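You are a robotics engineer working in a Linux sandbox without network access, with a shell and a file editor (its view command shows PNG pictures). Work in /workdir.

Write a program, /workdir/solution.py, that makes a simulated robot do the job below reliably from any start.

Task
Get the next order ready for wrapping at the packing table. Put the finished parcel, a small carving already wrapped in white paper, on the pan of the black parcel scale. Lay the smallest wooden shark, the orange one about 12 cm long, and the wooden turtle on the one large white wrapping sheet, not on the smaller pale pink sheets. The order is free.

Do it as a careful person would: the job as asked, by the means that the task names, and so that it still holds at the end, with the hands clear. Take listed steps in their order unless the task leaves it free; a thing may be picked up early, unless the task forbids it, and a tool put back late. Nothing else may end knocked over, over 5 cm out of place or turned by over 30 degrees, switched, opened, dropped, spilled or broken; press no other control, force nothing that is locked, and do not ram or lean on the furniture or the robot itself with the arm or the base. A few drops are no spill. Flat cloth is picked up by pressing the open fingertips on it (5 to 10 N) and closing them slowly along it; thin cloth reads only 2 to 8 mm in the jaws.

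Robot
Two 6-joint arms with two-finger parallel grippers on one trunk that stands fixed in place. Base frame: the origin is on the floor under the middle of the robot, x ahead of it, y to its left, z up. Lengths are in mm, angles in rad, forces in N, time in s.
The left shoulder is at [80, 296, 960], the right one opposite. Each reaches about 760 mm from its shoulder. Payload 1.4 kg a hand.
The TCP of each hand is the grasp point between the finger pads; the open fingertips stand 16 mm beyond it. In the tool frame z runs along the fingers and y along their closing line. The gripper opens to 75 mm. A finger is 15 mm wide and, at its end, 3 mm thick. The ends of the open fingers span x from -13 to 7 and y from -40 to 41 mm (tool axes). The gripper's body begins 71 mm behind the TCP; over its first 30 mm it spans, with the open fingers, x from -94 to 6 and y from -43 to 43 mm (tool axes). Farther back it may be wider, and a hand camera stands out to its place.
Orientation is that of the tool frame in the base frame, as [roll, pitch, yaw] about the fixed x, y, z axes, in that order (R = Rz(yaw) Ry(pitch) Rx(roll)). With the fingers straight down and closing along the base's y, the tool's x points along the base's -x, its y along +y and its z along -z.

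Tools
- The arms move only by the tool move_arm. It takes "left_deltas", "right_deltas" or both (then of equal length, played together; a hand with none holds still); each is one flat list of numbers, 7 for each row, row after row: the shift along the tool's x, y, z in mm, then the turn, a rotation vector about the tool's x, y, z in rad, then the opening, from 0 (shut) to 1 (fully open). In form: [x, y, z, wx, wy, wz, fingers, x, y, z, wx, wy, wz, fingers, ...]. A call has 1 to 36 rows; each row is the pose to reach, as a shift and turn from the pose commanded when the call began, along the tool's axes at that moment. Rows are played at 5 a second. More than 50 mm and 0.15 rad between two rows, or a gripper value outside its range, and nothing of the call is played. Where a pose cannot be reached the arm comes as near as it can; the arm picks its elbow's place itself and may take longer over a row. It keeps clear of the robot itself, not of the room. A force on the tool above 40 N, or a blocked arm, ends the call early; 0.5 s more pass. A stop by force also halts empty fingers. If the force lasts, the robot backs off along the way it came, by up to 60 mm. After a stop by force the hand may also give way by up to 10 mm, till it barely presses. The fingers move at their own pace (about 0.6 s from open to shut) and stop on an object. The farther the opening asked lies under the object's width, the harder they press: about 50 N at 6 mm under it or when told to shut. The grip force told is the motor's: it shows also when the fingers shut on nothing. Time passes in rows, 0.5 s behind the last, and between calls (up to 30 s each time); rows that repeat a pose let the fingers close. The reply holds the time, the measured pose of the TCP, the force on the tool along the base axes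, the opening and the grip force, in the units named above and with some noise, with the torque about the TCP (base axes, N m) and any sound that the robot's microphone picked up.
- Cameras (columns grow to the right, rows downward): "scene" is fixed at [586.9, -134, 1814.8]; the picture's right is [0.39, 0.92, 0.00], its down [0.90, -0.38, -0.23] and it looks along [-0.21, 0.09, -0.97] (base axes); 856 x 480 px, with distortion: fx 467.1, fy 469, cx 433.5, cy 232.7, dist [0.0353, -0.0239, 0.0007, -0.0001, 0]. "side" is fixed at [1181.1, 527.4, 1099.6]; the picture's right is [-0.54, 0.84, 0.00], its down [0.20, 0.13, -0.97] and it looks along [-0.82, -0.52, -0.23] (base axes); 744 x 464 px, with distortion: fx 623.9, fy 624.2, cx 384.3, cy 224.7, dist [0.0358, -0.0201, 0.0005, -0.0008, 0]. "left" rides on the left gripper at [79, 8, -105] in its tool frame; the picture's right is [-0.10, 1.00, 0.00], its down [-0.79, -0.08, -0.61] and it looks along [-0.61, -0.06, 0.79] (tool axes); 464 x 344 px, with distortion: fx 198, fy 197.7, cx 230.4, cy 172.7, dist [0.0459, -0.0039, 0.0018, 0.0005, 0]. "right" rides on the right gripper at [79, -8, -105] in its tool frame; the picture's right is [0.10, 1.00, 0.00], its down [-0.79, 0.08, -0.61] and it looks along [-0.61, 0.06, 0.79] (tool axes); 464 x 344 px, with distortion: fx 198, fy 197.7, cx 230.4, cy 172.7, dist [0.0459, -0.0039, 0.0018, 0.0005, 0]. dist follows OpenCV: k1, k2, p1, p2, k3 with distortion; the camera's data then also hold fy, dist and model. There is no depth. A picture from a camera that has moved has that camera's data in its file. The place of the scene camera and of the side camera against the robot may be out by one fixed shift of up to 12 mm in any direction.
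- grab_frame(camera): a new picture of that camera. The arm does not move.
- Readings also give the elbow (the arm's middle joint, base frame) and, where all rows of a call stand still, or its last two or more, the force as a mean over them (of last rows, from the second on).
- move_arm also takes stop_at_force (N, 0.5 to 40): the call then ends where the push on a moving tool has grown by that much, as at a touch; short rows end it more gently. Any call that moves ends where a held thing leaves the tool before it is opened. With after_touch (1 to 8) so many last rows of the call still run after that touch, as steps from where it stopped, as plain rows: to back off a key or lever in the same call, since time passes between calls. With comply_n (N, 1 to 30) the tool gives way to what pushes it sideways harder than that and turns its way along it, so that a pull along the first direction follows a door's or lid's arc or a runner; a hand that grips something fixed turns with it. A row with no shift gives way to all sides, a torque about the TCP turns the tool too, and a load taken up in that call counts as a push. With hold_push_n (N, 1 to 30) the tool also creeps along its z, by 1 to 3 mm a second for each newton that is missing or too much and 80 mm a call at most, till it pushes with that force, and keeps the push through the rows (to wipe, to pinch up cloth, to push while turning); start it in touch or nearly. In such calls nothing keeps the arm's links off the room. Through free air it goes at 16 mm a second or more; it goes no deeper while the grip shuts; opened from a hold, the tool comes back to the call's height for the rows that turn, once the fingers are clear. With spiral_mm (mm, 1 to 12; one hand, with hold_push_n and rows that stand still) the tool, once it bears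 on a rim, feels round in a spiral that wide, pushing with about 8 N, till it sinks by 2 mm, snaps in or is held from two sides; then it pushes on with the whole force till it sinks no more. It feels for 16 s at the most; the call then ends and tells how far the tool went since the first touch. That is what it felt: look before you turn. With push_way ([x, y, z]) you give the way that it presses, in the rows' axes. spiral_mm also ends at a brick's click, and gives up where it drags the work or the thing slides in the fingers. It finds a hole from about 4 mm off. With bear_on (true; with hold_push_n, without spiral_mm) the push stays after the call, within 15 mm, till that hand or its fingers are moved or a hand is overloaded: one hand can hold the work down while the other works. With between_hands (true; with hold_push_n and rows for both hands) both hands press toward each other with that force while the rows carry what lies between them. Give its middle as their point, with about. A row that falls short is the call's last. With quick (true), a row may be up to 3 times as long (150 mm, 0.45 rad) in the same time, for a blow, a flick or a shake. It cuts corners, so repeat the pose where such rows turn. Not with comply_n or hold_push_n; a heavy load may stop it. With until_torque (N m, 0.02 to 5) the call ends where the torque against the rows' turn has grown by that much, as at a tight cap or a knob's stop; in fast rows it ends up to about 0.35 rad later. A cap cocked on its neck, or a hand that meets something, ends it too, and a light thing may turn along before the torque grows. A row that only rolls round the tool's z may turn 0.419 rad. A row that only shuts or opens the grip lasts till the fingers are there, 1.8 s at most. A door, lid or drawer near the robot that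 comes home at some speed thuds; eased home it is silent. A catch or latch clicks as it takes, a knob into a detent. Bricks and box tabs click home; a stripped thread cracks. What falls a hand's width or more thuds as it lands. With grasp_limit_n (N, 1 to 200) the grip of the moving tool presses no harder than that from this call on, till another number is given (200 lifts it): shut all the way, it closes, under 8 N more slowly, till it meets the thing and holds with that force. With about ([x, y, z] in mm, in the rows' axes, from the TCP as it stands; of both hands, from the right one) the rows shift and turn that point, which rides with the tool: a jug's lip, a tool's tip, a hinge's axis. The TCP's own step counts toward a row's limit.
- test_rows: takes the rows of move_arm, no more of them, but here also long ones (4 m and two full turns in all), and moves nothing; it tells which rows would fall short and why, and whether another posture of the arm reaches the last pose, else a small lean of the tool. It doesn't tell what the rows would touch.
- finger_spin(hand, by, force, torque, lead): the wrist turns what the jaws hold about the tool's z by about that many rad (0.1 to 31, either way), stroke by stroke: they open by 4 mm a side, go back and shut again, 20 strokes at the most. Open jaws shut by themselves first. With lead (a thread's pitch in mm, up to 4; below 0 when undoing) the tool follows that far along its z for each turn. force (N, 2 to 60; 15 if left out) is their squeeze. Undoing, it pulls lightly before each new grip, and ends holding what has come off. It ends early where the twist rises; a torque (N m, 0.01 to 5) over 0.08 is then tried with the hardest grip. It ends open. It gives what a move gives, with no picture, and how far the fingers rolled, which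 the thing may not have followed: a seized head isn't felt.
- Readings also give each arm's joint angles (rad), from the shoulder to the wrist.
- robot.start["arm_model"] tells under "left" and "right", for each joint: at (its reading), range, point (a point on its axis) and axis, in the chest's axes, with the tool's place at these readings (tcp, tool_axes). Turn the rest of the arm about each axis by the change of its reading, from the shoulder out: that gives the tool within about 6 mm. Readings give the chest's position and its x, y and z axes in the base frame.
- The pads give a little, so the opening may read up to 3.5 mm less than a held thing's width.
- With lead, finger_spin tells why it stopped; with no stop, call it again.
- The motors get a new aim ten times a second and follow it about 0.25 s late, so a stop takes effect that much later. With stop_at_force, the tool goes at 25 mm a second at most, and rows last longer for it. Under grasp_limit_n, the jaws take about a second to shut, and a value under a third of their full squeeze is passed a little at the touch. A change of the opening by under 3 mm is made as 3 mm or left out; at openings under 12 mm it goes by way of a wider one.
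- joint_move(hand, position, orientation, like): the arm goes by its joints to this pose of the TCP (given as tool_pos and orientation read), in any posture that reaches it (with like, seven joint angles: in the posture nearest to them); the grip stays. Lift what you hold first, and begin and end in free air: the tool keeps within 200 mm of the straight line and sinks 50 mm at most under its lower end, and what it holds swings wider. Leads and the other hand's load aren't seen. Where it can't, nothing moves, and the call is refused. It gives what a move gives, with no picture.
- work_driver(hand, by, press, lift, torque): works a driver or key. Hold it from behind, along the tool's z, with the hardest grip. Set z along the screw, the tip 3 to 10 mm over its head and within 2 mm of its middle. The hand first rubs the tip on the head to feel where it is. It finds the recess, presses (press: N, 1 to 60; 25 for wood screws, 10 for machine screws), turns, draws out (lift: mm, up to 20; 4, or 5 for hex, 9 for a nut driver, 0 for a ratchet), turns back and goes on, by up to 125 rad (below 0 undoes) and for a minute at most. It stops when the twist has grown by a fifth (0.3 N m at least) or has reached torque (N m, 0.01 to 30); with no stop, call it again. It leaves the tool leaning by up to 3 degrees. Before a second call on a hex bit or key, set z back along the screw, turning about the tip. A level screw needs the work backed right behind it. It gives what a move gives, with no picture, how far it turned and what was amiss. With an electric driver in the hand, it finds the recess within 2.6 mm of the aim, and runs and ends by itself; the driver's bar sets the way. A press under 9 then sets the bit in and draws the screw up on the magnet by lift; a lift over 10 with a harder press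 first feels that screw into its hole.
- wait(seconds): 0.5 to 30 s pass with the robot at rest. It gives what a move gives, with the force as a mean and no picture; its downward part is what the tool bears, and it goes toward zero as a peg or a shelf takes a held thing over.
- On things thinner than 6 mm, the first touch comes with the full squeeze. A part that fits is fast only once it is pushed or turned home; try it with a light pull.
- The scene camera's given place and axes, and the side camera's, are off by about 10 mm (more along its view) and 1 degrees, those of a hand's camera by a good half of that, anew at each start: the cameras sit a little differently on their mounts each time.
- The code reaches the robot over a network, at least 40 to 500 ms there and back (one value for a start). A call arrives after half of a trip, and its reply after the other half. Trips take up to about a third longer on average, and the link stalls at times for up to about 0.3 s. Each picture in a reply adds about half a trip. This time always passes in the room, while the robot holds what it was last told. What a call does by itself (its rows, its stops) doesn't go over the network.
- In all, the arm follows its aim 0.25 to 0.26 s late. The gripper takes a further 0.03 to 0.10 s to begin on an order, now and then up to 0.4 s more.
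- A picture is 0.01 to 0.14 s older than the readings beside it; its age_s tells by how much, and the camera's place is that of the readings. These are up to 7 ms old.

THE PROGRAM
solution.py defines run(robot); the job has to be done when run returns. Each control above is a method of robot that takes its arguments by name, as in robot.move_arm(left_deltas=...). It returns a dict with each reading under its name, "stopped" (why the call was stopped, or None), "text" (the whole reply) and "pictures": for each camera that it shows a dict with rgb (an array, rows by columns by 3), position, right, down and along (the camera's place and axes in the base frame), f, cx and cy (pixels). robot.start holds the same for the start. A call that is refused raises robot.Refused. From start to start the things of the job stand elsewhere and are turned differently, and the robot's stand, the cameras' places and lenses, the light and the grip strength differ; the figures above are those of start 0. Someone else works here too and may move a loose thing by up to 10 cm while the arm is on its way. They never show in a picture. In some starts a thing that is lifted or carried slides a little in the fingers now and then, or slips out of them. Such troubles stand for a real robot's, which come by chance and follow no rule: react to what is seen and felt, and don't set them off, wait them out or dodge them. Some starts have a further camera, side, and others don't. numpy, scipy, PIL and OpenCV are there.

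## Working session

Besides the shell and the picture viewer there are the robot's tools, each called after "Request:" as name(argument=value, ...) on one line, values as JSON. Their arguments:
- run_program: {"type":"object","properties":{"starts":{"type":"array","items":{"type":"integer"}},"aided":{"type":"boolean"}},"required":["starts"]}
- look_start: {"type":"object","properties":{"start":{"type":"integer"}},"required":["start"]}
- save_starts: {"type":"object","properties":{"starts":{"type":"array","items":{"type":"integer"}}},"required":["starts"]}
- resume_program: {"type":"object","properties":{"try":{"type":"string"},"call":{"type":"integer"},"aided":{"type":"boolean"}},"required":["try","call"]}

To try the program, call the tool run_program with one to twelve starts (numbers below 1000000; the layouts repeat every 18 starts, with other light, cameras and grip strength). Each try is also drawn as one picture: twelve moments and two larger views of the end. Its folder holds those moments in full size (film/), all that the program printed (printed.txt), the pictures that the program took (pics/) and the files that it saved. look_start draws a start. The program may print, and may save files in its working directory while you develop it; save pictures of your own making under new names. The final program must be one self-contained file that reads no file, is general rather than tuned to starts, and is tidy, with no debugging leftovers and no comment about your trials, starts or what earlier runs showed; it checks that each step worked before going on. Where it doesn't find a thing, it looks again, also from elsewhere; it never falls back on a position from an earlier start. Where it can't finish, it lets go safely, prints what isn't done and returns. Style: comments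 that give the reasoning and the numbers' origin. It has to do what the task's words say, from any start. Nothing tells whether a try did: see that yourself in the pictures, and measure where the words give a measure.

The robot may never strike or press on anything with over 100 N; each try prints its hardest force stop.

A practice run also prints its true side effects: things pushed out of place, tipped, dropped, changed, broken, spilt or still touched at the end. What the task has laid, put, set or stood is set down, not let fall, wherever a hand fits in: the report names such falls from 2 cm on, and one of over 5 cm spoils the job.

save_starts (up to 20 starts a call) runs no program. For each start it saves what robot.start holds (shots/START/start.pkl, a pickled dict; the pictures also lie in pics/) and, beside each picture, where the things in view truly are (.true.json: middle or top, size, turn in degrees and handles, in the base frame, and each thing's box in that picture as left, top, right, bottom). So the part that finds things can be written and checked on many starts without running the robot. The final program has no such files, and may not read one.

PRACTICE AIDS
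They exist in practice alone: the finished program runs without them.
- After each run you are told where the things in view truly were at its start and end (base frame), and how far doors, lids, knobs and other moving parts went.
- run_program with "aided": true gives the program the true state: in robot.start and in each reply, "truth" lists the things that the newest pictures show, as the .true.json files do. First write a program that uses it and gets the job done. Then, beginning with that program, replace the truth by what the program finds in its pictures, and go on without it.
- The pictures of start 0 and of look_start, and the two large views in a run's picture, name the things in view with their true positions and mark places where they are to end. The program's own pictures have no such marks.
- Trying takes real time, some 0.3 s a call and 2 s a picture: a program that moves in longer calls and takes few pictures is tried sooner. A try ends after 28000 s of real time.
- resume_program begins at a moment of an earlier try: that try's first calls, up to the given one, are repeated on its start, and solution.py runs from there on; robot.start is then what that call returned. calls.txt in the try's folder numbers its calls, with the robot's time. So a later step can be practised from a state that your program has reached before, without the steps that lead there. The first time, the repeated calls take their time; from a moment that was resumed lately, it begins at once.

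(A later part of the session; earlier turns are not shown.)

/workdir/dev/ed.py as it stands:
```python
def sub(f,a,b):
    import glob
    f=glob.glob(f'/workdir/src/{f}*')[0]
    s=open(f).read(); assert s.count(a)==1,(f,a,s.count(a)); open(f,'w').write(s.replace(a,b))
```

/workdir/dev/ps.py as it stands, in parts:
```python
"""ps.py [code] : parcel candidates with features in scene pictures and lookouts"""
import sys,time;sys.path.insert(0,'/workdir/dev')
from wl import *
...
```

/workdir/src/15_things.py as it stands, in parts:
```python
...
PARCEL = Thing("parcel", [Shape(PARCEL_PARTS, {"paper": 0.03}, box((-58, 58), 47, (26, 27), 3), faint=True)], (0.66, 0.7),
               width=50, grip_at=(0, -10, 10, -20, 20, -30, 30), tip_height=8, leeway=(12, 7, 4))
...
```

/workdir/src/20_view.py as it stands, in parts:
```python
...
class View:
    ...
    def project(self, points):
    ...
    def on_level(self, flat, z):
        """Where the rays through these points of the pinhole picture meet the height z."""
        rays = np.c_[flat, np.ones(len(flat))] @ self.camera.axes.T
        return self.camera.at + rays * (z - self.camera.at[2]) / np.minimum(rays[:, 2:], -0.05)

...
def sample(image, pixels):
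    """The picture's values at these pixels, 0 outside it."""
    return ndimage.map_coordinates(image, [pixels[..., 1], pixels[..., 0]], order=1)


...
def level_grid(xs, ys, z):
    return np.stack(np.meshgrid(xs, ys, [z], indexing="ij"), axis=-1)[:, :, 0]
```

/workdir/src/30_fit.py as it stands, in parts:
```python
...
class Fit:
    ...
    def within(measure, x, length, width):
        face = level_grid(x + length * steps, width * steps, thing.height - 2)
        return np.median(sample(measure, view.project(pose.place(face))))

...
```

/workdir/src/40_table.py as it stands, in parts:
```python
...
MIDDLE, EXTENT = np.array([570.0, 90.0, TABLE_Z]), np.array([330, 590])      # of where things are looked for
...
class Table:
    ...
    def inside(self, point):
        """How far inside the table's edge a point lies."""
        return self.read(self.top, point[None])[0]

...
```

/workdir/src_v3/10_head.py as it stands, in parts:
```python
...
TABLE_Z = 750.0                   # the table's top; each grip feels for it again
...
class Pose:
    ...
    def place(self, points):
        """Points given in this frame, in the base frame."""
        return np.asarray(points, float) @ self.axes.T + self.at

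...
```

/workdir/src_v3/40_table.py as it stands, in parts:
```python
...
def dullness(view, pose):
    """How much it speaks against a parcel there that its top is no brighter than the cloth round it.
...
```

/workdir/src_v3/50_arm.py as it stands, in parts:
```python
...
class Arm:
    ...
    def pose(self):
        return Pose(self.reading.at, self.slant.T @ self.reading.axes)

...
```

```bash
cd /workdir; cat src/10_head.py src/15_things.py src/20_view.py
```

```text
"""Gets an order ready at the packing table.

The parcel goes on the pan of the scale (right hand); the small shark and the
turtle go on the white sheet (left hand).  The scene camera says roughly where
things are.  It and the arm's readings are both off by a centimetre or more, so
each grip is aimed with the hand's own camera, by fitting the thing's outline.
After every step the table is looked at again, and whatever is not in its place
is taken up anew.  Lengths are in mm, angles in rad, all in the base frame.
"""
from dataclasses import dataclass, field
from itertools import product

import cv2
import numpy as np
from scipy import ndimage
from scipy.spatial.transform import Rotation

TABLE_Z = 750.0                   # the table's top; each grip feels for it again
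UP = np.array([0.0, 0.0, 1.0])
DEG = np.pi / 180


def turn(vector):
    """The rotation matrix of a rotation vector."""
    return Rotation.from_rotvec(vector).as_matrix()


def turn_of(matrix):
    """The rotation vector of a rotation matrix."""
    return Rotation.from_matrix(matrix).as_rotvec()


def unit(vectors):
    return vectors / np.maximum(np.linalg.norm(vectors, axis=-1, keepdims=True), 1e-9)


def wrap(angle, period=2 * np.pi):
    return (angle + period / 2) % period - period / 2


@dataclass
class Pose:
    """A place and the three axes there (as columns)."""
    at: np.ndarray
    axes: np.ndarray

    @staticmethod
    def lying(x, y, yaw, z=TABLE_Z):
        return Pose(np.array([x, y, z], float), turn(yaw * UP))

    @property
    def yaw(self):
        return np.arctan2(self.axes[1, 0], self.axes[0, 0])

    def place(self, points):
        """Points given in this frame, in the base frame."""
        return np.asarray(points, float) @ self.axes.T + self.at

    def local(self, points):
        """Points given in the base frame, in this frame."""
        return (np.asarray(points, float) - self.at) @ self.axes

    def __matmul__(self, other):
        """A pose given in this frame, in the base frame."""
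        return Pose(self.place(other.at), self.axes @ other.axes)

    def inverse(self):
        return Pose(-self.at @ self.axes, self.axes.T)

    def shifted(self, by):
        return Pose(self.at + by, self.axes)




# ---------------------------------------------------------------- the things

@dataclass(eq=False)
class Shape:
    """What the cameras look for: x along its length, z up from what it lies on.

    Each part is the hull of some ellipsoids, given as x, y, z and three radii.
    The sizes are taken from pictures of the things.
    """
    parts: list
    cues: dict                    # measures of View in which it stands out, and the least step of a clear edge
    panels: list = ()             # paler faces within the outline, whose rims show as well
    faint: bool = False           # whether it may lie on its own colour, so that any sharp edge has to do

    def __post_init__(self):
        self.balls = balls = np.concatenate(self.parts)
        self.radius = (np.hypot(balls[:, 0], balls[:, 1]) + balls[:, 3:5].min(axis=1)).max()
        self.height = (balls[:, 2] + balls[:, 5]).max()


@dataclass(eq=False)
class Thing:
    """A thing on the table, and how to take it."""
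    name: str
    shapes: list                  # one for each way in which it can lie
    least_share: tuple            # of its outline that must lie on edges: for the scene camera, for a hand's
    width: float = 0.0            # across it, where it is gripped
    opening: float = 1.0          # of the fingers as they come down round it
    grip_at: tuple = (0.0,)       # places along it that the fingers can take, the best first
    tip_height: float = 3.5       # of the fingertips over what it lies on; a carving is widest 10 mm up
    leeway: tuple = (6, 6, 2)     # how far the grip may be out along it, across it and in height

    def __post_init__(self):
        self.radius = max(shape.radius for shape in self.shapes)
        self.height = max(shape.height for shape in self.shapes)
        # Its footprint: the point that stands out farthest in each of 16 directions.
        balls = np.concatenate([shape.balls for shape in self.shapes])
        angles = np.linspace(0, 2 * np.pi, 16, endpoint=False)
        ways = np.c_[np.cos(angles), np.sin(angles), 0 * angles]
        points = (balls[:, None, :3] * [1, 1, 0] + balls[:, None, 3:] * ways).reshape(-1, 3)
        self.footprint = points[(points @ ways.T).argmax(axis=0)]


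def limb(*balls):
    """The parts between each of these ellipsoids and the next."""
    return [np.array(pair) for pair in zip(balls, balls[1:])]


def both_sides(parts):
    return [np.multiply(part, [1, side, 1, 1, 1, 1]) for part in parts for side in (1, -1)]


def box(xs, width, zs, corner, slope=0.0):
    """A box with rounded upright edges, from and to these x and z, rising along x by the slope."""
    half = width / 2 - corner
    return [np.array([[x, y, z + slope * x, corner, corner, 0.5] for x, y, z in
                      product((xs[0] + corner, xs[1] - corner), (-half, half), (zs[0] + 0.5, zs[1] - 0.5))])]


def on_its_side(parts, middle):
    """The same parts rolled a quarter turn to the right, about a lengthwise axis at this height."""
    return [part[:, [0, 2, 1, 3, 5, 4]] * [1, -1, 1, 1, 1, 1] + [0, middle, middle, 0, 0, 0] for part in parts]


WOOD = {"wood": 0.15}
SHARK_PARTS = [                   # body, back fin, side fin, tail
    *limb([39.6, -2.2, 12.1, 9.7, 6.5, 5.7], [23.4, -0.9, 11.1, 16.6, 11.1, 8.7],
          [-6.6, 0.1, 10.4, 18, 9.7, 8.9], [-42.2, -1.3, 12, 8.8, 3.8, 3.5]),
    *limb([16.7, -5.9, 23.6, 3.5, 3.3, 0.8], [15.4, -8.3, 37.3, 0.8, 1.1, 0.8]),
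    *limb([26.7, 8.7, 10.5, 9.3, 3.5, 2.4], [15.3, 27.5, 2.3, 0.7, 2.3, 1.9]),
    *limb([-54.4, -1.5, 24.9, 0.7, 1.7, 0.8], [-46.8, -0.1, 13.8, 3.2, 3.1, 6], [-53.4, 1.5, 1.2, 0.8, 0.9, 0.8])]
TURTLE_PARTS = [                  # shell, head, front flippers, hind flippers
    np.array([[0, 0, 9.8, 29.4, 22.4, 10.9]]),
    *limb([25.4, 0, 7.7, 4.4, 5, 3.4], [38.6, 0, 11.2, 5.7, 5.8, 4.6]),
    *both_sides(limb([20.1, 17.8, 5.7, 5.4, 5.9, 3.2], [21.7, 31.8, 3.4, 5, 3.4, 3.3], [11.1, 42, 0, 1.4, 0.8, 0.7])),
    *both_sides(limb([-22.3, 14.4, 5.6, 6.8, 5.7, 2.3], [-31.4, 21, 2.7, 6.4, 1.1, 1.9]))]
PARCEL_PARTS = [np.r_[box((-59, 59), 48, (0, 28), 3)[0], [[0, 0, 31.5, 10, 10, 0.5]]]]      # the fold makes a hump

# The shark is taken behind its fins; the turtle across its shell, between the flippers.
SHARK = Thing("shark", [Shape(SHARK_PARTS, WOOD), Shape(on_its_side(SHARK_PARTS, 11), WOOD)], (0.77, 0.7),
              width=22, opening=0.7, grip_at=(-2,))
TURTLE = Thing("turtle", [Shape(TURTLE_PARTS, WOOD)], (0.72, 0.7), width=46, opening=0.92, grip_at=(-2,))
PARCEL = Thing("parcel", [Shape(PARCEL_PARTS, {"paper": 0.03}, box((-58, 58), 47, (26, 27), 3), faint=True)], (0.66, 0.7),
               width=50, grip_at=(0, -10, 10, -20, 20, -30, 30), tip_height=8, leeway=(12, 7, 4))
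SCALE = Thing("scale", [Shape(box((-110, 110), 170, (0, 16.5), 17, slope=0.03), {"black": 0.15},
                              panels=box((-98, -73), 61, (15.5, 16.5), 1, slope=0.03))], (0.42, 0.6))
PAN = np.array([17.0, 0.0, 17.0])            # the pan's middle on the scale, whose display is at -x
ORDER = (PARCEL, SHARK, TURTLE)

# One finger in the tool's frame, fully open, as the hand's camera sees it.
FINGER = [np.array([[*corner, 0.3, 0.3, 0.3] for corner in part]) for part in (
    [(6.5, 38, 16), (6.5, 40.1, 16), (-5.2, 38, 15.4), (6.5, 45, -11), (-56, 38, -55)],
    [(6.5, 45, -11), (6.5, 58.6, -42.5), (-56, 38, -55)],
    [(6.5, 58.6, -42.5), (6.5, 62.1, -55), (-56, 38, -55)])]
FINGERS = Shape(both_sides(FINGER), {"dark": 0.3})


# ---------------------------------------------------------------- pictures

class View:
    """A picture, the camera's place, and the colour measures used on it.

    Ratios of the colours change little with light and shade.  The cloth is
    pinkish: white paper is less red and less yellow than it, the wood far redder.
    """

    def __init__(self, picture, close=False):
        self.close = close        # whether it is a hand's, whose shade falls on what it shows
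        axes = np.stack([picture["right"], picture["down"], picture["along"]], axis=1)
        self.camera = Pose(np.array(picture["position"], float), turn(turn_of(axes)))
        self.focal = np.array([picture["f"], picture.get("fy", picture["f"])], float)
        self.centre = np.array([picture["cx"], picture["cy"]], float)
        self.dist = np.array(picture.get("dist", np.zeros(5)), float)
        # The 4 keeps the grain of dark pixels out of the ratios.
        rgb = cv2.GaussianBlur(picture["rgb"].astype(np.float32), (0, 0), 0.8) + 4
        red, green, blue = cv2.split(np.log(rgb))
        self.red = red - green
        self.light = green - np.percentile(green, 90)      # about 0 on the lit cloth
        self.sharp = sharp_edges(self.light)
        # For finding edges: differences over the brightness round about, which
        # a blurred edge crosses half way just where it truly lies.
        around = cv2.GaussianBlur(rgb[..., 1], (0, 0), 6)
        self.wood = (rgb[..., 0] - 1.1 * rgb[..., 1]) / around
        self.dark = -rgb[..., 1] / around
        self.black = -np.exp(self.light)
        # A hand's shade reddens what it looks at.  Black is as colourless as paper, but darker than any shade.
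        self.paper = np.interp(self.light, [-2.5, -1.25, 0], [-0.3, 0.1 * close, 0]) - self.red - 0.5 * (green - blue)
        self.clear = np.zeros_like(green)                  # 1 where the room can be seen
        self.clear[2:-2, 2:-2] = 1

    def flat(self, points):
        """Points as a pinhole camera of focal length 1 sees them."""
        local = self.camera.local(points)
        return local[..., :2] / np.maximum(local[..., 2:], 1.0)

    def project(self, points):
        flat = self.flat(points)
        x, y = flat[..., 0], flat[..., 1]
        r2 = np.minimum(x * x + y * y, 3.0)                # the lens model folds back far outside the picture
        k1, k2, p1, p2, k3 = self.dist
        gain = 1 + r2 * (k1 + r2 * (k2 + r2 * k3))
        bent = np.stack([x * gain + 2 * p1 * x * y + p2 * (r2 + 2 * x * x),
                         y * gain + 2 * p2 * x * y + p1 * (r2 + 2 * y * y)], axis=-1)
        return bent * self.focal + self.centre

    def on_level(self, flat, z):
        """Where the rays through these points of the pinhole picture meet the height z."""
        rays = np.c_[flat, np.ones(len(flat))] @ self.camera.axes.T
        return self.camera.at + rays * (z - self.camera.at[2]) / np.minimum(rays[:, 2:], -0.05)

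    def cues(self, shape, pixels):
        """The shape's measures at these pixels, scaled so that a step of 1 is a clear edge."""
        return np.stack([sample(getattr(self, name), pixels) / step for name, step in shape.cues.items()])

    def hull(self, points):
        """The polygon round these points in the picture."""
        return cv2.convexHull(self.project(points).clip(-5000, 5000).astype(np.int32))

    def hide(self, points, margin):
        """Marks what lies behind the hull of these points as not seen."""
        cv2.fillConvexPoly(self.clear, self.hull(points), 0)
        cv2.polylines(self.clear, [self.hull(points)], True, 0, 2 * margin + 1)


def sample(image, pixels):
    """The picture's values at these pixels, 0 outside it."""
    return ndimage.map_coordinates(image, [pixels[..., 1], pixels[..., 0]], order=1)


def slope(image):
    """The rise from column to column and from row to row, as complex numbers."""
    rows, columns = np.gradient(image)
    return columns + 1j * rows


def sharp_edges(light):
    """Sharp edges as complex numbers: their strength (0 to 1), and their angle doubled, so that either side may be the paler.

    White on white, an edge is a step of a few per cent.  That of a shadow is
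    far stronger, but soft: blurring the picture hardly flattens it.
    """
    fine, soft = slope(light), slope(cv2.GaussianBlur(light, (0, 0), 2.5))
    strength = np.tanh(np.maximum(np.abs(fine) - 1.25 * np.abs(soft), 0) / 0.006)      # the grain is about 0.003
    return ndimage.gaussian_filter(strength * np.exp(2j * np.angle(fine)), 1.2)


def level_grid(xs, ys, z):
    return np.stack(np.meshgrid(xs, ys, [z], indexing="ij"), axis=-1)[:, :, 0]
```

```bash
cd /workdir; cat src/30_fit.py src/40_table.py
```

```text
# ---------------------------------------------------------------- fitting outlines

@dataclass
class Doubt:
    """How far a camera's height (mm) and tilt (rad) may be out, and how much less of an outline will do."""
    height: float
    tilt: float
    lenience: float = 0.0


SCENE_DOUBT = Doubt(10, 0.02)           # the scene camera is out by about 10 mm and 1 degree,
HAND_DOUBT = Doubt(12, 0.05)            # a hand by up to a centimetre and 2 to 6 degrees
# Where a thing is expected, or has just been seen, there is little to mistake for it.
AIM_DOUBT = Doubt(12, 0.05, 0.1)
TRACK_DOUBT = Doubt(6, 0.02, 0.25)


@dataclass(order=True)
class Fit:
    """A pose, and the share of the outline that lies on edges there."""
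    share: float
    pose: Pose = field(compare=False)


def rim(parts, pose, view, spacing):
    """Points of these parts that lie on their outline in this view, and the outward normals in the picture."""
    eye = pose.local(view.camera.at)
    angles = np.linspace(0, 2 * np.pi, 28, endpoint=False)[:, None, None]
    hulls, points, normals, owners = [], [], [], []
    for number, part in enumerate(parts):
        # Scaled to a unit ball, an ellipsoid's rim is the circle that the eye's tangents touch.
        towards = unit((eye - part[:, :3]) / part[:, 3:])
        across = unit(np.cross(towards, [0.36, 0.48, 0.8]))
        rims = part[:, :3] + part[:, 3:] * (np.cos(angles) * across + np.sin(angles) * np.cross(towards, across))
        rims = rims.reshape(-1, 3)
        flat = view.flat(pose.place(rims)) * view.focal
        order = cv2.convexHull(flat.astype(np.float32), returnPoints=False)[:, 0]
        order = np.r_[order, order[0]]
        sides = np.diff(flat[order], axis=0)
        run = np.r_[0, np.cumsum(np.linalg.norm(sides, axis=1))]
        steps = np.linspace(0, run[-1], int(np.clip(run[-1] / spacing, 4, 200)), endpoint=False)
        outward = unit(sides[:, ::-1] * [1, -1])
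        hulls.append((outward, (outward * flat[order[:-1]]).sum(axis=1)))
        points.append(np.stack([np.interp(steps, run, column) for column in rims[order].T], axis=1))
        normals.append(outward[np.searchsorted(run, steps, side="right") - 1])
        owners.append(np.full(len(steps), number))
    points, normals, owners = map(np.concatenate, (points, normals, owners))
    flat = view.flat(pose.place(points)) * view.focal
    free = np.ones(len(points), bool)
    for number, (outward, reach) in enumerate(hulls):
        # Where two parts share a stretch of outline, the earlier one keeps it.
        free &= (flat @ outward.T - reach).max(axis=1) > np.where(owners > number, 0.3, -0.3)
    return points[free], normals[free]


def outline(shape, pose, view, spacing=3.0):
    """The rim of the shape and of its panels, with a point every so many pixels."""
    points, normals = rim(shape.parts, pose, view, spacing)
    if shape.panels:
        inner, inward = rim(shape.panels, pose, view, spacing)
        points, normals = np.r_[points, inner], np.r_[normals, -inward]
    return points, normals


def edges_near(shape, view, pixels, normals, reach):
    """How far along each normal the shape's edge lies (pixels), and how clear it is (0 to 1)."""
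    offsets = np.arange(-reach - 1.5, reach + 1.6, 0.5)
    spots = pixels[:, None] + offsets[:, None] * normals[:, None]
    profiles = view.cues(shape, spots)
    step = (profiles[..., :-6] - profiles[..., 6:]).max(axis=0)      # inside less outside, 3 pixels apart
    if shape.faint:               # a sharp edge counts if it runs within about 30 degrees of the outline
        sharp = sample(view.sharp, spots[:, 3:-3]) * (normals @ [1, -1j])[:, None] ** 2
        step = np.maximum(step, 5 * sharp.real - 2 * np.abs(sharp))
    offsets = offsets[3:-3]
    # A faint edge close by beats a strong one far off.
    best = (np.tanh(step / 2) * np.exp(-0.5 * (offsets / reach) ** 2)).argmax(axis=1)
    around = np.maximum(step, 0) ** 3 * (np.abs(offsets - offsets[best, None]) <= 1.5) + 1e-12
    return (around @ offsets) / around.sum(axis=1), step[np.arange(len(best)), best].clip(0, 1)


def refine(shape, pose, view, expected, spreads):
    """Fits the outline to the picture, from a pose near the right one.

    The spreads tell how far the pose may be from the expected one: three along
    the base's axes, then three about the thing's own.
    Hidden stretches of the outline count 0.4, neither for nor against the fit.
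    """
    swell, share = 0.0, 0.0       # blur makes an outline wider or narrower all round
    stiffness = np.r_[spreads, 0.5] ** -2.0
    close = np.linalg.norm(pose.at - view.camera.at) < 160           # there a millimetre is over a pixel
    for reach in (16, 12) * int(close) + (8, 6, 4, 3, 3, 2.5):
        local, normals = outline(shape, pose, view)
        points = pose.place(local)
        pixels = view.project(points)
        seen = (sample(view.clear, pixels + 2 * normals) > 0.99) & (sample(view.clear, pixels - 2 * normals) > 0.99)
        if seen.sum() < max(15, 0.4 * len(seen)):
            return Fit(0.0, pose)
        points, pixels, normals = points[seen], pixels[seen], normals[seen]
        miss, clearness = edges_near(shape, view, pixels + swell * normals, normals, reach)
        share = (np.sum(clearness * (np.abs(miss) < 1.5)) + 0.4 * np.sum(~seen)) / len(seen)
        by_shift = np.stack([((view.project(points + axis) - pixels) * normals).sum(axis=1) for axis in np.eye(3)], axis=1)
        slopes = np.c_[by_shift, np.cross(points - pose.at, by_shift) @ pose.axes, np.ones(len(points))]
        wanted = np.r_[expected.at - pose.at, turn_of(pose.axes.T @ expected.axes), -swell]
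        change = np.zeros(7)
        for _ in range(4):
            # Neighbouring points err alike, so each counts as good to 1.5 pixels only.
            weights = clearness / (1 + ((miss - slopes @ change) / (reach / 3)) ** 2) / 1.5 ** 2
            change = np.linalg.solve(slopes.T * weights @ slopes + np.diag(stiffness),
                                     slopes.T * weights @ miss + stiffness * wanted)
        pose = Pose(pose.at + change[:3], pose.axes @ turn(change[3:6]))
        swell += change[6]
    # A fit that has to strain the height or tilt has probably caught a wrong edge.
    return Fit(share - 0.015 * np.sum(stiffness[:6] * wanted[:6] ** 2), pose)


def edge_plans(shape, view, grid):
    """The edges under a level grid as complex numbers that point outward, and the factor on each plan's angles."""
    pixels = view.project(grid)
    plans = [(-3 * slope(ndimage.gaussian_filter(cue, 1)), 1) for cue in view.cues(shape, pixels)]
    if shape.faint:
        sharp = sample(ndimage.gaussian_filter(view.sharp, 1), pixels)
        normals = np.sqrt(sharp).real * slope(pixels[..., 0]) + np.sqrt(sharp).imag * slope(pixels[..., 1])
        plans.append((5 * ndimage.gaussian_filter(np.abs(sharp) * np.exp(2j * np.angle(normals)), 1), 2))
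    seen = ndimage.minimum_filter(sample(view.clear, pixels), 5)
    return [(np.exp(1j * np.angle(plan)) * np.tanh(np.abs(plan)) * seen, factor) for plan, factor in plans]


def channels(numbers):
    return np.stack([numbers.real, numbers.imag], axis=-1).astype(np.float32)


def search(shape, view, near, radius, yaws, count):
    """The level poses round a point whose outlines best follow edges in the picture, best first."""
    pitch, half = shape.radius / 20, 30           # cells of the plan view, and half a pattern in cells
    level = near[2] + shape.height / 3
    dx, dy = (pitch * np.arange(-cells, cells + 1) for cells in (radius / pitch * np.ones(2)).astype(int) + half)
    plans = [(channels(plan), factor) for plan, factor in edge_plans(shape, view, level_grid(near[0] + dx, near[1] + dy, level))]
    scores = []
    for yaw in yaws:
        pose = Pose(near, turn(yaw * UP))
        points, normals = outline(shape, pose, view, pitch * view.focal[0] / np.linalg.norm(near - view.camera.at))
        flat = view.flat(pose.place(points))
        spots = view.on_level(flat, level)
        along = view.on_level(flat + 1e-3 * normals[:, ::-1] * [-1, 1], level) - spots
        cells = np.rint((spots - near)[:, :2] / pitch).clip(-half, half).astype(int) + half
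        matches = []
        for plan, factor in plans:
            pattern = np.zeros((2 * half + 1, 2 * half + 1), complex)
            np.add.at(pattern, tuple(cells.T), (unit(along) @ [1, -1j, 0]) ** factor / len(cells))
            matches.append(cv2.matchTemplate(plan, channels(pattern), cv2.TM_CCORR))
        scores.append(np.max(matches, axis=0))
    best_yaw, score = np.argmax(scores, axis=0), np.max(scores, axis=0)
    peaks = np.argwhere((score == ndimage.maximum_filter(score, 7)) & (score >= 0.6 * score.max()))
    peaks = peaks[np.argsort(-score[tuple(peaks.T)])[:count]]
    return [Pose(near + [dx[i + half], dy[j + half], 0], turn(yaws[best_yaw[i, j]] * UP)) for i, j in peaks]


def has_its_colours(thing, view, pose):
    """Whether what lies within an outline is like the thing.  The carvings' outlines are telling enough."""
    steps = np.linspace(-1, 1, 11)

    def within(measure, x, length, width):
        face = level_grid(x + length * steps, width * steps, thing.height - 2)
        return np.median(sample(measure, view.project(pose.place(face))))

    if thing is PARCEL:           # neither the black scale nor brown cardboard
        return within(view.light, 0, 50, 18) > -1.3 and within(view.paper, 0, 50, 18) > -0.2
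    if thing is SCALE:            # its display is about three times as bright as its body; a dark box has none
        return within(view.light, -85, 9, 26) - within(view.light, 0, 100, 75) > 0.6 and within(view.red, 0, 100, 75) < 0.25
    return True


def find(thing, view, near, radius, doubt, yaw=None):
    """The fits of the thing that are good enough, within the radius of a point on what it lies on.

    Without a yaw the thing may lie any way round.
    """
    spreads = [30, 30, doubt.height, doubt.tilt, doubt.tilt, 0.3]
    fits = []
    for shape in thing.shapes:
        if yaw is None:
            # Head and tail are easily mistaken in the rough search, so both ways are tried.
            roughs = search(shape, view, near, radius, np.arange(0, 360, 10) * DEG, 10 if shape.faint else 5)
            guesses, areas = [], [(rough.at, shape.radius / 3, rough.yaw + flip) for rough in roughs for flip in (0, np.pi)]
        else:
            guesses, areas = [Pose(near, turn(yaw * UP))], [(near, radius, yaw)]
        for at, within, middle in areas:
            guesses += search(shape, view, at, within, middle + np.arange(-12, 13, 4) * DEG, 5 if shape.faint else 3)
        fits += [refine(shape, guess, view, guess, spreads) for guess in guesses]
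    least = thing.least_share[view.close] - doubt.lenience
    return [fit for fit in fits if fit.share > least and has_its_colours(thing, view, fit.pose)]


# ---------------------------------------------------------------- the table

CELL = 3.0                                                  # about a pixel of the scene camera
XS, YS = np.arange(220, 1000, CELL), np.arange(-600, 750, CELL)      # a little more than the arms reach
MIDDLE, EXTENT = np.array([570.0, 90.0, TABLE_Z]), np.array([330, 590])      # of where things are looked for
HEAP_HEIGHT = 65.0                # of the big carvings that are not in the order
CARTON_HEIGHT = 275.0             # the big carton stands along the cloth's right edge,
CARTON_GAP = 38.0                 # this far from it


def largest_patch(mask, least_width):
    """The largest piece of the mask, without what is narrower than so many mm."""
    disc = cv2.getStructuringElement(cv2.MORPH_ELLIPSE, (int(least_width / CELL) | 1,) * 2)
    labels, _ = ndimage.label(cv2.morphologyEx(mask.astype(np.uint8), cv2.MORPH_OPEN, disc))
    return labels == 1 + np.bincount(labels.ravel(), minlength=2)[1:].argmax()


def hull_of(cells):
    """The mask of the convex hull of these cells (row, column)."""
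    mask = np.zeros((len(XS), len(YS)), np.uint8)
    if len(cells):
        cv2.fillConvexPoly(mask, cv2.convexHull(np.rint(cells[:, ::-1]).astype(np.int32)), 1)
    return mask > 0


def depth_in(mask):
    """For each cell, how far inside the mask it lies (mm); below 0 outside."""
    if not mask.any():
        return np.full(mask.shape, -1000.0)
    return CELL * (ndimage.distance_transform_edt(mask) - ndimage.distance_transform_edt(~mask))


class Table:
    """A plan of the table from one picture: the cloth, the sheet, the things and what is in the way.

    The plan is drawn where the camera puts things; `shift` leads from there to
    where the hands find them.
    """

    def __init__(self, view, doubt, earlier=None):
        self.shift = np.zeros(3)
        self.level = TABLE_Z          # the table's height by the readings of the hand that has last looked
        pixels = view.project(level_grid(XS, YS, TABLE_Z))
        seen = sample(view.clear, pixels) > 0.99
        light, red = sample(view.light, pixels), cv2.GaussianBlur(sample(view.red, pixels), (0, 0), 1.5)
        # The floor, the cartons and the scale are all darker than the cloth by over a quarter.
        pale = seen & (light > np.percentile(light[seen], 80) - 0.3)
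        cloth_red = np.median(red[pale])
        cloth = largest_patch(pale & (red < cloth_red + 0.1), 20)
        self.top = depth_in(hull_of(np.argwhere(cloth)))
        self.sheet = self.white_sheet(cloth, 0.2 * light - red)
        # A parcel can hide too much of the scale's outline; then the last look at the scale holds.
        self.poses = {SCALE: earlier.poses[SCALE]} if earlier and SCALE in earlier.poses else {}
        self.find_scale(view, doubt)
        self.find_order(view, doubt)
        # Seen aslant, the top of the heap lies beside its foot, so both heights are drawn.
        high_red = sample(view.red, view.project(level_grid(XS, YS, TABLE_Z + HEAP_HEIGHT / 2)))
        heap = (np.maximum(red, high_red) > cloth_red + 0.2) & (self.top > 45)
        self.obstacles = {thing: self.obstacle(thing, pose) for thing, pose in self.poses.items()}
        for depth, _ in self.obstacles.values():
            heap &= depth < -25
        self.obstacles["heap"] = depth_in(ndimage.binary_opening(heap)), TABLE_Z + HEAP_HEIGHT
        self.obstacles["carton"] = depth_in(self.carton(cloth)), TABLE_Z + CARTON_HEIGHT
        if earlier:
            self.shift = earlier.shift

    @staticmethod
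    def white_sheet(cloth, whiteness):
        """The depth inside the largest white patch, or None.  The pink sheets are redder and smaller."""
        if not cloth.any():
            return None
        whiteness = cv2.GaussianBlur(whiteness, (0, 0), 2)
        # The sheet covers between a sixth and a half of the cloth in view.
        white = cloth & (whiteness > np.percentile(whiteness[cloth], [45, 92]).mean())
        sheet = hull_of(np.argwhere(largest_patch(ndimage.binary_fill_holes(white), 70)))
        return depth_in(sheet) if 250 ** 2 < sheet.sum() * CELL ** 2 < 420 ** 2 else None      # it is 280 x 430

    def carton(self, cloth):
        rows = cloth.any(axis=1)
        if not rows.any():
            return cloth
        right_edge = np.percentile(YS[cloth[rows].argmax(axis=1)], 20)
        if SCALE in self.poses:   # a shadow can cut off the cloth's edge, which lies 2 cm beyond the scale
            right_edge = min(right_edge, self.poses[SCALE].place(SCALE.footprint)[:, 1].min() - 15)
        near_edge = np.percentile(XS[cloth[:, cloth.any(axis=0)].argmax(axis=0)], 30)
        return (XS[:, None] > near_edge + 30) & (YS < right_edge - CARTON_GAP)

    def find_scale(self, view, doubt):
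        """The scale stands at a corner of the cloth and hides that corner, so it counts as part of the table."""
        fits = [fit for fit in find(SCALE, view, *self.area, doubt) if self.inside(fit.pose.at) > -65]
        if fits:
            scale = max(fits).pose
            self.poses[SCALE] = Pose.lying(*scale.at[:2], scale.yaw)
        if SCALE in self.poses:
            corners = self.cells(self.poses[SCALE].place(SCALE.footprint))
            self.top = depth_in(hull_of(np.r_[np.argwhere(self.top > 0), corners]))

    def find_order(self, view, doubt):
        """Looks on the table alone: beyond it lie other carvings, dark boxes and the white arms."""
        if self.top.max() <= 0:
            return
        room = view.hull(level_grid(XS, YS, TABLE_Z)[self.top > -60])
        view.clear *= cv2.fillConvexPoly(np.zeros_like(view.clear), room, 1)
        for thing in ORDER:
            fits = [fit for fit in find(thing, view, *self.area, doubt) if self.bears(fit.pose, TABLE_Z)]
            if SCALE in self.poses:
                pan = self.poses[SCALE].place(PAN)
                fits += [fit for fit in find(thing, view, pan, 130, doubt) if self.bears(fit.pose, pan[2])]
            if thing is PARCEL:
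                fits = [Fit(fit.share - dullness(view, fit.pose), fit.pose) for fit in fits]
            if fits and max(fits).share > thing.least_share[view.close]:
                pose = max(fits).pose
                self.poses[thing] = Pose.lying(*pose.at[:2], pose.yaw, self.floor_at(pose.at))

    def bears(self, pose, level):
        """Whether a thing could lie there at that height.  At the scale's rim either height will do."""
        around = pose.at + 15 * np.array([[1, 1, 0], [1, -1, 0], [-1, 1, 0], [-1, -1, 0]])
        return self.inside(pose.at) > -15 and level in map(self.floor_at, around)

    def inside(self, point):
        """How far inside the table's edge a point lies."""
        return self.read(self.top, point[None])[0]

    def cells(self, points):
        return (points[..., :2] - self.shift[:2] - [XS[0], YS[0]]) / CELL

    def read(self, plan, points):
        """A map's values under these points."""
        cells = self.cells(points)
        return ndimage.map_coordinates(plan, [cells[..., 0], cells[..., 1]], order=1, mode="nearest")

    def obstacle(self, thing, pose):
        return depth_in(hull_of(self.cells(pose.place(thing.footprint)))), pose.at[2] + thing.height

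    def where(self, thing):
        return self.poses[thing].shifted(self.shift)

    def enter(self, thing, pose):
        """Notes where a hand has seen a thing."""
        self.poses[thing] = pose.shifted(-self.shift)
        self.obstacles[thing] = self.obstacle(thing, pose)
        if thing is not SCALE:
            self.level = TABLE_Z + pose.at[2] - self.floor_at(pose.at)

    def floor_at(self, point):
        """The height on which a thing lies there."""
        on_scale = SCALE in self.poses and (np.abs(self.where(SCALE).local(point)[:2]) < SCALE.footprint.max(axis=0)[:2]).all()
        return TABLE_Z + PAN[2] * on_scale

    def gaps(self, points, radii, but):
        """The least gap between each set of balls and all that stands on the table, but for some things."""
        gaps = [np.maximum(-self.read(depth, points), points[..., 2] - top) - radii
                for key, (depth, top) in self.obstacles.items() if key not in but]
        return np.min(gaps, axis=(0, -1))

    def in_place(self, thing):
        if thing not in self.poses:
            return False
        pose = self.where(thing)
        if thing is PARCEL:       # the pan is 140 mm square and the parcel 120 long
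            return SCALE in self.poses and np.linalg.norm(self.where(SCALE).local(pose.at)[:2] - PAN[:2]) < 30
        return self.sheet is not None and self.read(self.sheet, pose.place(thing.footprint)).min() > 0
```

```bash
cd /workdir; cat dev/ed.py; cat > /tmp/e2.py <<'EOF'
import sys;sys.path.insert(0,'/workdir/dev')
from ed import sub
sub('40','''        self.shift = np.zeros(3)
''','''        self.shift = np.zeros(3)
        # A hand's camera is turned forward, and shows things large enough only within 25 cm of that.
        self.area = (view.on_level(np.array([[0, -0.35]]), TABLE_Z)[0], 250) if view.close else (MIDDLE, EXTENT)
''')
sub('40','fit.share - dullness(view, fit.pose)','fit.share - self.dullness(view, fit.pose)')
sub('40','''    def bears(self''','''    def dullness(self, view, pose):
        """How much it speaks against a parcel there that its top is no brighter than the cloth round it.

        The outline alone also suits the streaked strip along the table's edge.
        Farther in it may lie on the sheet, and a hand that looks casts its shade on it.
        """
        if view.close:
            return 0.0
        steps = np.linspace(-1, 1, 15)
        top = sample(view.light, view.project(pose.place(level_grid(50 * steps, 18 * steps, PARCEL.height))))
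        around = sample(view.light, view.project(pose.at + level_grid(110 * steps, 110 * steps, 0)))
        darker = max(np.percentile(around, 75), -0.35) - np.median(top)      # on the scale there is little cloth near
        return 1.0 if darker > 0.4 else 0.25 * (darker > -0.05 and self.inside(pose.at) < 95)

    def bears(self''')
sub('30','''within(view.light, 0, 50, 18) > -1.3 and within(view.paper, 0, 50, 18) > -0.2''','''within(view.light, 0, 50, 18) > -1.35 and within(view.paper, 0, 50, 18) > -0.3''')
EOF
python /tmp/e2.py; cat src/50_arm.py
```

```text
def sub(f,a,b):
    import glob
    f=glob.glob(f'/workdir/src/{f}*')[0]
    s=open(f).read(); assert s.count(a)==1,(f,a,s.count(a)); open(f,'w').write(s.replace(a,b))


# ---------------------------------------------------------------- the arms
#
# A stance of a hand is x, y, z of the TCP, then yaw, lean and roll.  With all
# three at 0 the fingers point down and close along y, the camera behind them.
# Lean tips the fingers forward about their closing line, which adds reach.

DOWN = np.diag([-1.0, 1.0, -1.0])
# Out of the scene camera's way, and with the gripper's body above the carton.
PARKED = {"left": np.array([170, 535, 1000, 65 * DEG, 0, 0]), "right": np.array([255, -410, 1000, -20 * DEG, 0, 0])}
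# The hand as balls (x, y, z, radius in the tool's frame): finger bases and rail, camera, wrist.
HAND = np.array([*[[x, y, z, 4] for x, z in product((-90, -42, 2), (-59, -81)) for y in (-70, 70)],
                 [79, 0, -105, 26], [-44, 0, -166, 42]], float)


class Setback(Exception):
    """A step has not worked; the hand lets go, and the table is looked at anew."""


class Slip(Setback):
    """The hand has lost what it held."""


def axes_of(stances):
    angles = stances[..., 3:] * [1, -1, 1]
    return Rotation.from_euler("ZYX", angles.reshape(-1, 3)).as_matrix().reshape(*angles.shape, 3) @ DOWN


def pose_of(stance):
    return Pose(stance[:3], axes_of(stance))


def carried(stances, points):
    """Where points of the tool's frame are in each of these stances."""
    return stances[..., None, :3] + points @ np.swapaxes(axes_of(stances), -1, -2)


def raised(stances, height):
    return stances + [0, 0, height, 0, 0, 0]


def drawn_back(stances, height):
    """Back along the fingers till so much higher: what lay between them stays in the camera's view."""
    along = axes_of(stances)[..., 2]
    return stances + np.concatenate([along * height / along[..., 2:], 0 * along], axis=-1)


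class Arm:
    """One arm.  Its joints are soft, so every move is reckoned from where it was last read."""

    def __init__(self, robot, side):
        self.robot, self.side = robot, side
        self.shoulder = np.array(robot.start["chest position"], float) + [60, 300 if side == "left" else -300, 0]
        self.opening = 1.0
        self.held = None
        self.slant = np.eye(3)              # how the readings are tilted against the true hand
        self.eye, self.eye_share = None, 0.35      # the camera in the tool's frame, and how well that is known
        self.note(robot.start)

    def note(self, reply):
        axes = Rotation.from_euler("xyz", reply[f"{self.side}_orientation"]).as_matrix()
        self.reading = Pose(np.array(reply[f"{self.side}_tool_pos"], float), axes)
        self.width = reply[f"{self.side}_grip_width"]

    @property
    def pose(self):
        return Pose(self.reading.at, self.slant.T @ self.reading.axes)

    @property
    def stance(self):
        angles = Rotation.from_matrix(self.pose.axes @ DOWN).as_euler("ZYX") * [1, -1, 1]
        return self.unwound(np.r_[self.reading.at, angles])

    def unwound(self, stances):
        """The same stances, their yaw within half a turn of the way the arm points."""
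        out = stances[..., :2] - self.shoulder[:2]
        bearing = np.arctan2(out[..., 1], out[..., 0])
        stances = stances.astype(float)
        stances[..., 3] = bearing + wrap(stances[..., 3] - bearing)
        return stances

    def slack(self, stances):
        """How far each stance is from the nearest limit of the arm (mm; a rad counts 200).

        Lengths and ranges are those of robot.start["arm_model"].
        """
        axes = self.slant @ axes_of(stances)
        wrist = stances[..., :3] - axes @ [44, 0, 166.3] - self.shoulder
        radius = np.hypot(wrist[..., 0], wrist[..., 1])
        outward = wrist * [1, 1, 0] / radius[..., None]
        fingers = axes[..., 2]
        pitch = np.arctan2(-fingers[..., 2], (fingers * outward).sum(axis=-1))
        sideways = np.arcsin((fingers * np.cross(UP, outward)).sum(axis=-1).clip(-1, 1))
        under = -np.sin(pitch)[..., None] * outward - np.cos(pitch)[..., None] * UP
        spin = np.arctan2((under * axes[..., 1]).sum(axis=-1), (under * axes[..., 0]).sum(axis=-1))
        ahead, above = radius - 20 - 74 * np.cos(pitch), wrist[..., 2] + 74 * np.sin(pitch)
        span, upper, fore = np.hypot(ahead, above), 264.0, 252.3
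        droop = np.arccos(((span ** 2 + fore ** 2 - upper ** 2) / (2 * span * fore)).clip(-1, 1))
        nod = pitch + np.arctan2(above, ahead) - droop - 0.24
        # Nearer than 180 mm to the shoulder's axis the camera would meet the arm's foot.
        near = np.hypot(*np.moveaxis(stances[..., :2] - self.shoulder[:2], -1, 0)) - 180
        return np.min([upper + fore - span, near, 200 * (1.536 - np.abs(nod)),
                       200 * (1.5 - np.abs(sideways)), 200 * (2.059 - np.abs(spin))], axis=0)

    def play(self, poses, **options):
        """Moves through these poses of the readings, one a row."""
        steps = [self.reading.inverse() @ pose for pose in poses]
        rows = [float(number) for step in steps for number in (*step.at, *turn_of(step.axes), self.opening)]
        try:
            reply = self.robot.move_arm(**{f"{self.side}_deltas": rows}, **options)
        except self.robot.Refused as refusal:
            raise Setback(f"a move was refused: {refusal}") from refusal
        self.note(reply)
        if self.held and (self.width < 0.5 * self.held.width or "left the tool" in (reply["stopped"] or "")):
            self.held = None
            raise Slip("it slipped out of the fingers")
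        if reply["stopped"]:
            raise Setback(reply["stopped"])

    def move(self, goal, pace=35, leg=400):
        """Goes straight to a stance, at `pace` mm a row, taking a new reading every `leg` mm."""
        start, goal = self.stance, self.unwound(goal)
        rows = int(max(np.linalg.norm((goal - start)[:3]) / pace, np.abs(goal - start)[3:].sum() / 0.12)) + 1
        done = 0
        for part in np.array_split(np.arange(rows), -(-rows // min(20, int(leg / pace)))):
            done += len(part)
            stances = np.linspace(self.stance, start + (goal - start) * done / rows, len(part) + 1)[1:]
            poses = [Pose(stance[:3], self.slant @ axes_of(stance)) for stance in stances]
            self.play(poses + poses[-1:])

    def trim(self, goal, within):
        """Makes up for what friction leaves short: ahead of the hand, across it and in height.

        What is near enough is left alone, for a joint that turns back sticks
        at first, and the others then carry the hand off sideways.
        """
        level = turn(goal[3] * UP)
        for _ in range(4):
            short = (goal[:3] - self.reading.at) @ level
            short[np.abs(short) <= within] = 0
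            if not short.any():
                return
            steps = np.linspace(0, level @ short, int(np.linalg.norm(short) / 10) + 2)
            self.play([self.reading.shifted(step) for step in (*steps[1:], steps[-1])])

    def settle(self, goal, within, pace=15):
        self.move(goal, pace)
        self.trim(goal, within)

    def set_fingers(self, opening, rows=3, **options):
        self.opening = opening
        self.play([self.reading] * rows, **options)

    def touch_down(self, expected):
        """Sinks in small steps till the readings fall behind, and takes that push off again.

        5 mm behind is a push of about 4 N.  Well above the expected height, friction
        is the likelier cause, which holds the arm back by up to 12 mm.
        """
        behind = 0.0
        for _ in range(45):
            before = self.reading.at[2]
            self.play([self.reading.shifted(-3 * UP)] * 2)
            sunk = before - self.reading.at[2]
            behind = 0.0 if sunk > 2 else behind + 3 - sunk
            if behind > (5 if self.reading.at[2] < expected + 6 else 14):
                self.play([self.reading.shifted((behind + 3) * UP)] * 2)
                return
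        raise Setback("nothing was felt under the hand")

    def look(self):
        """A picture of the hand's camera, the hand itself marked as hiding the room."""
        view = View(self.robot.grab_frame(camera=self.side)["pictures"][self.side], close=True)
        view.clear[2 * len(view.clear) // 3:] = 0              # the gripper's body fills the lowest third
        if self.opening == 1 and self.width > 73:
            self.find_fingers(view)
        view.camera = self.pose @ (self.eye or self.reading.inverse() @ view.camera)
        for part in FINGERS.parts:
            shut = np.sign(part[0, 1]) * (75 - self.width) / 2
            view.hide(self.pose.place(part[:, :3] - [0, shut, 0]), 3)
        return view

    def find_fingers(self, view):
        """The camera sits some mm off its given place; the open fingers in its picture tell how."""
        points, normals = outline(FINGERS, self.reading, view, 5)
        seen = sample(view.clear, view.project(self.reading.place(points)) + [0, 15]) > 0.99
        shifts = np.array(list(product(np.arange(-20, 21, 2.0), repeat=3)))
        pixels = view.project(self.reading.place(points[seen] + shifts[:, None]))
        steps = view.cues(FINGERS, pixels - 2 * normals[seen]) - view.cues(FINGERS, pixels + 2 * normals[seen])
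        guess = self.reading @ Pose(shifts[np.tanh(steps[0]).mean(axis=1).argmax()], np.eye(3))
        fit = refine(FINGERS, guess, view, self.reading, [10, 10, 10, 0.008, 0.008, 0.008])
        if fit.share > self.eye_share:
            self.eye, self.eye_share = fit.pose.inverse() @ view.camera, fit.share

    def sight(self, thing, expected, tracking=False):
        """Where the hand's camera shows a thing near the expected pose, or None.

        Things lie level, so a tilt that is seen is the hand's, and is noted as that.
        """
        view = self.look()
        if tracking:
            fits = [fit for fit in find(thing, view, expected.at, 15, TRACK_DOUBT, expected.yaw)
                    if np.linalg.norm(fit.pose.at - expected.at) < 15]
        else:                     # the scene camera is out by up to 5 cm, and someone may have moved it by 10 more
            fits = (find(thing, view, expected.at, 50, AIM_DOUBT, expected.yaw)
                    or find(thing, view, expected.at, 150, HAND_DOUBT))
        if not fits:
            return None
        seen = max(fits).pose
        tilt = turn(np.cross(UP, seen.axes[:, 2]))
        self.slant = self.slant @ tilt
        level = Pose(self.reading.at + (seen.at - self.reading.at) @ tilt, tilt.T @ seen.axes)
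        return Pose(level.at, turn(level.yaw * UP))
```

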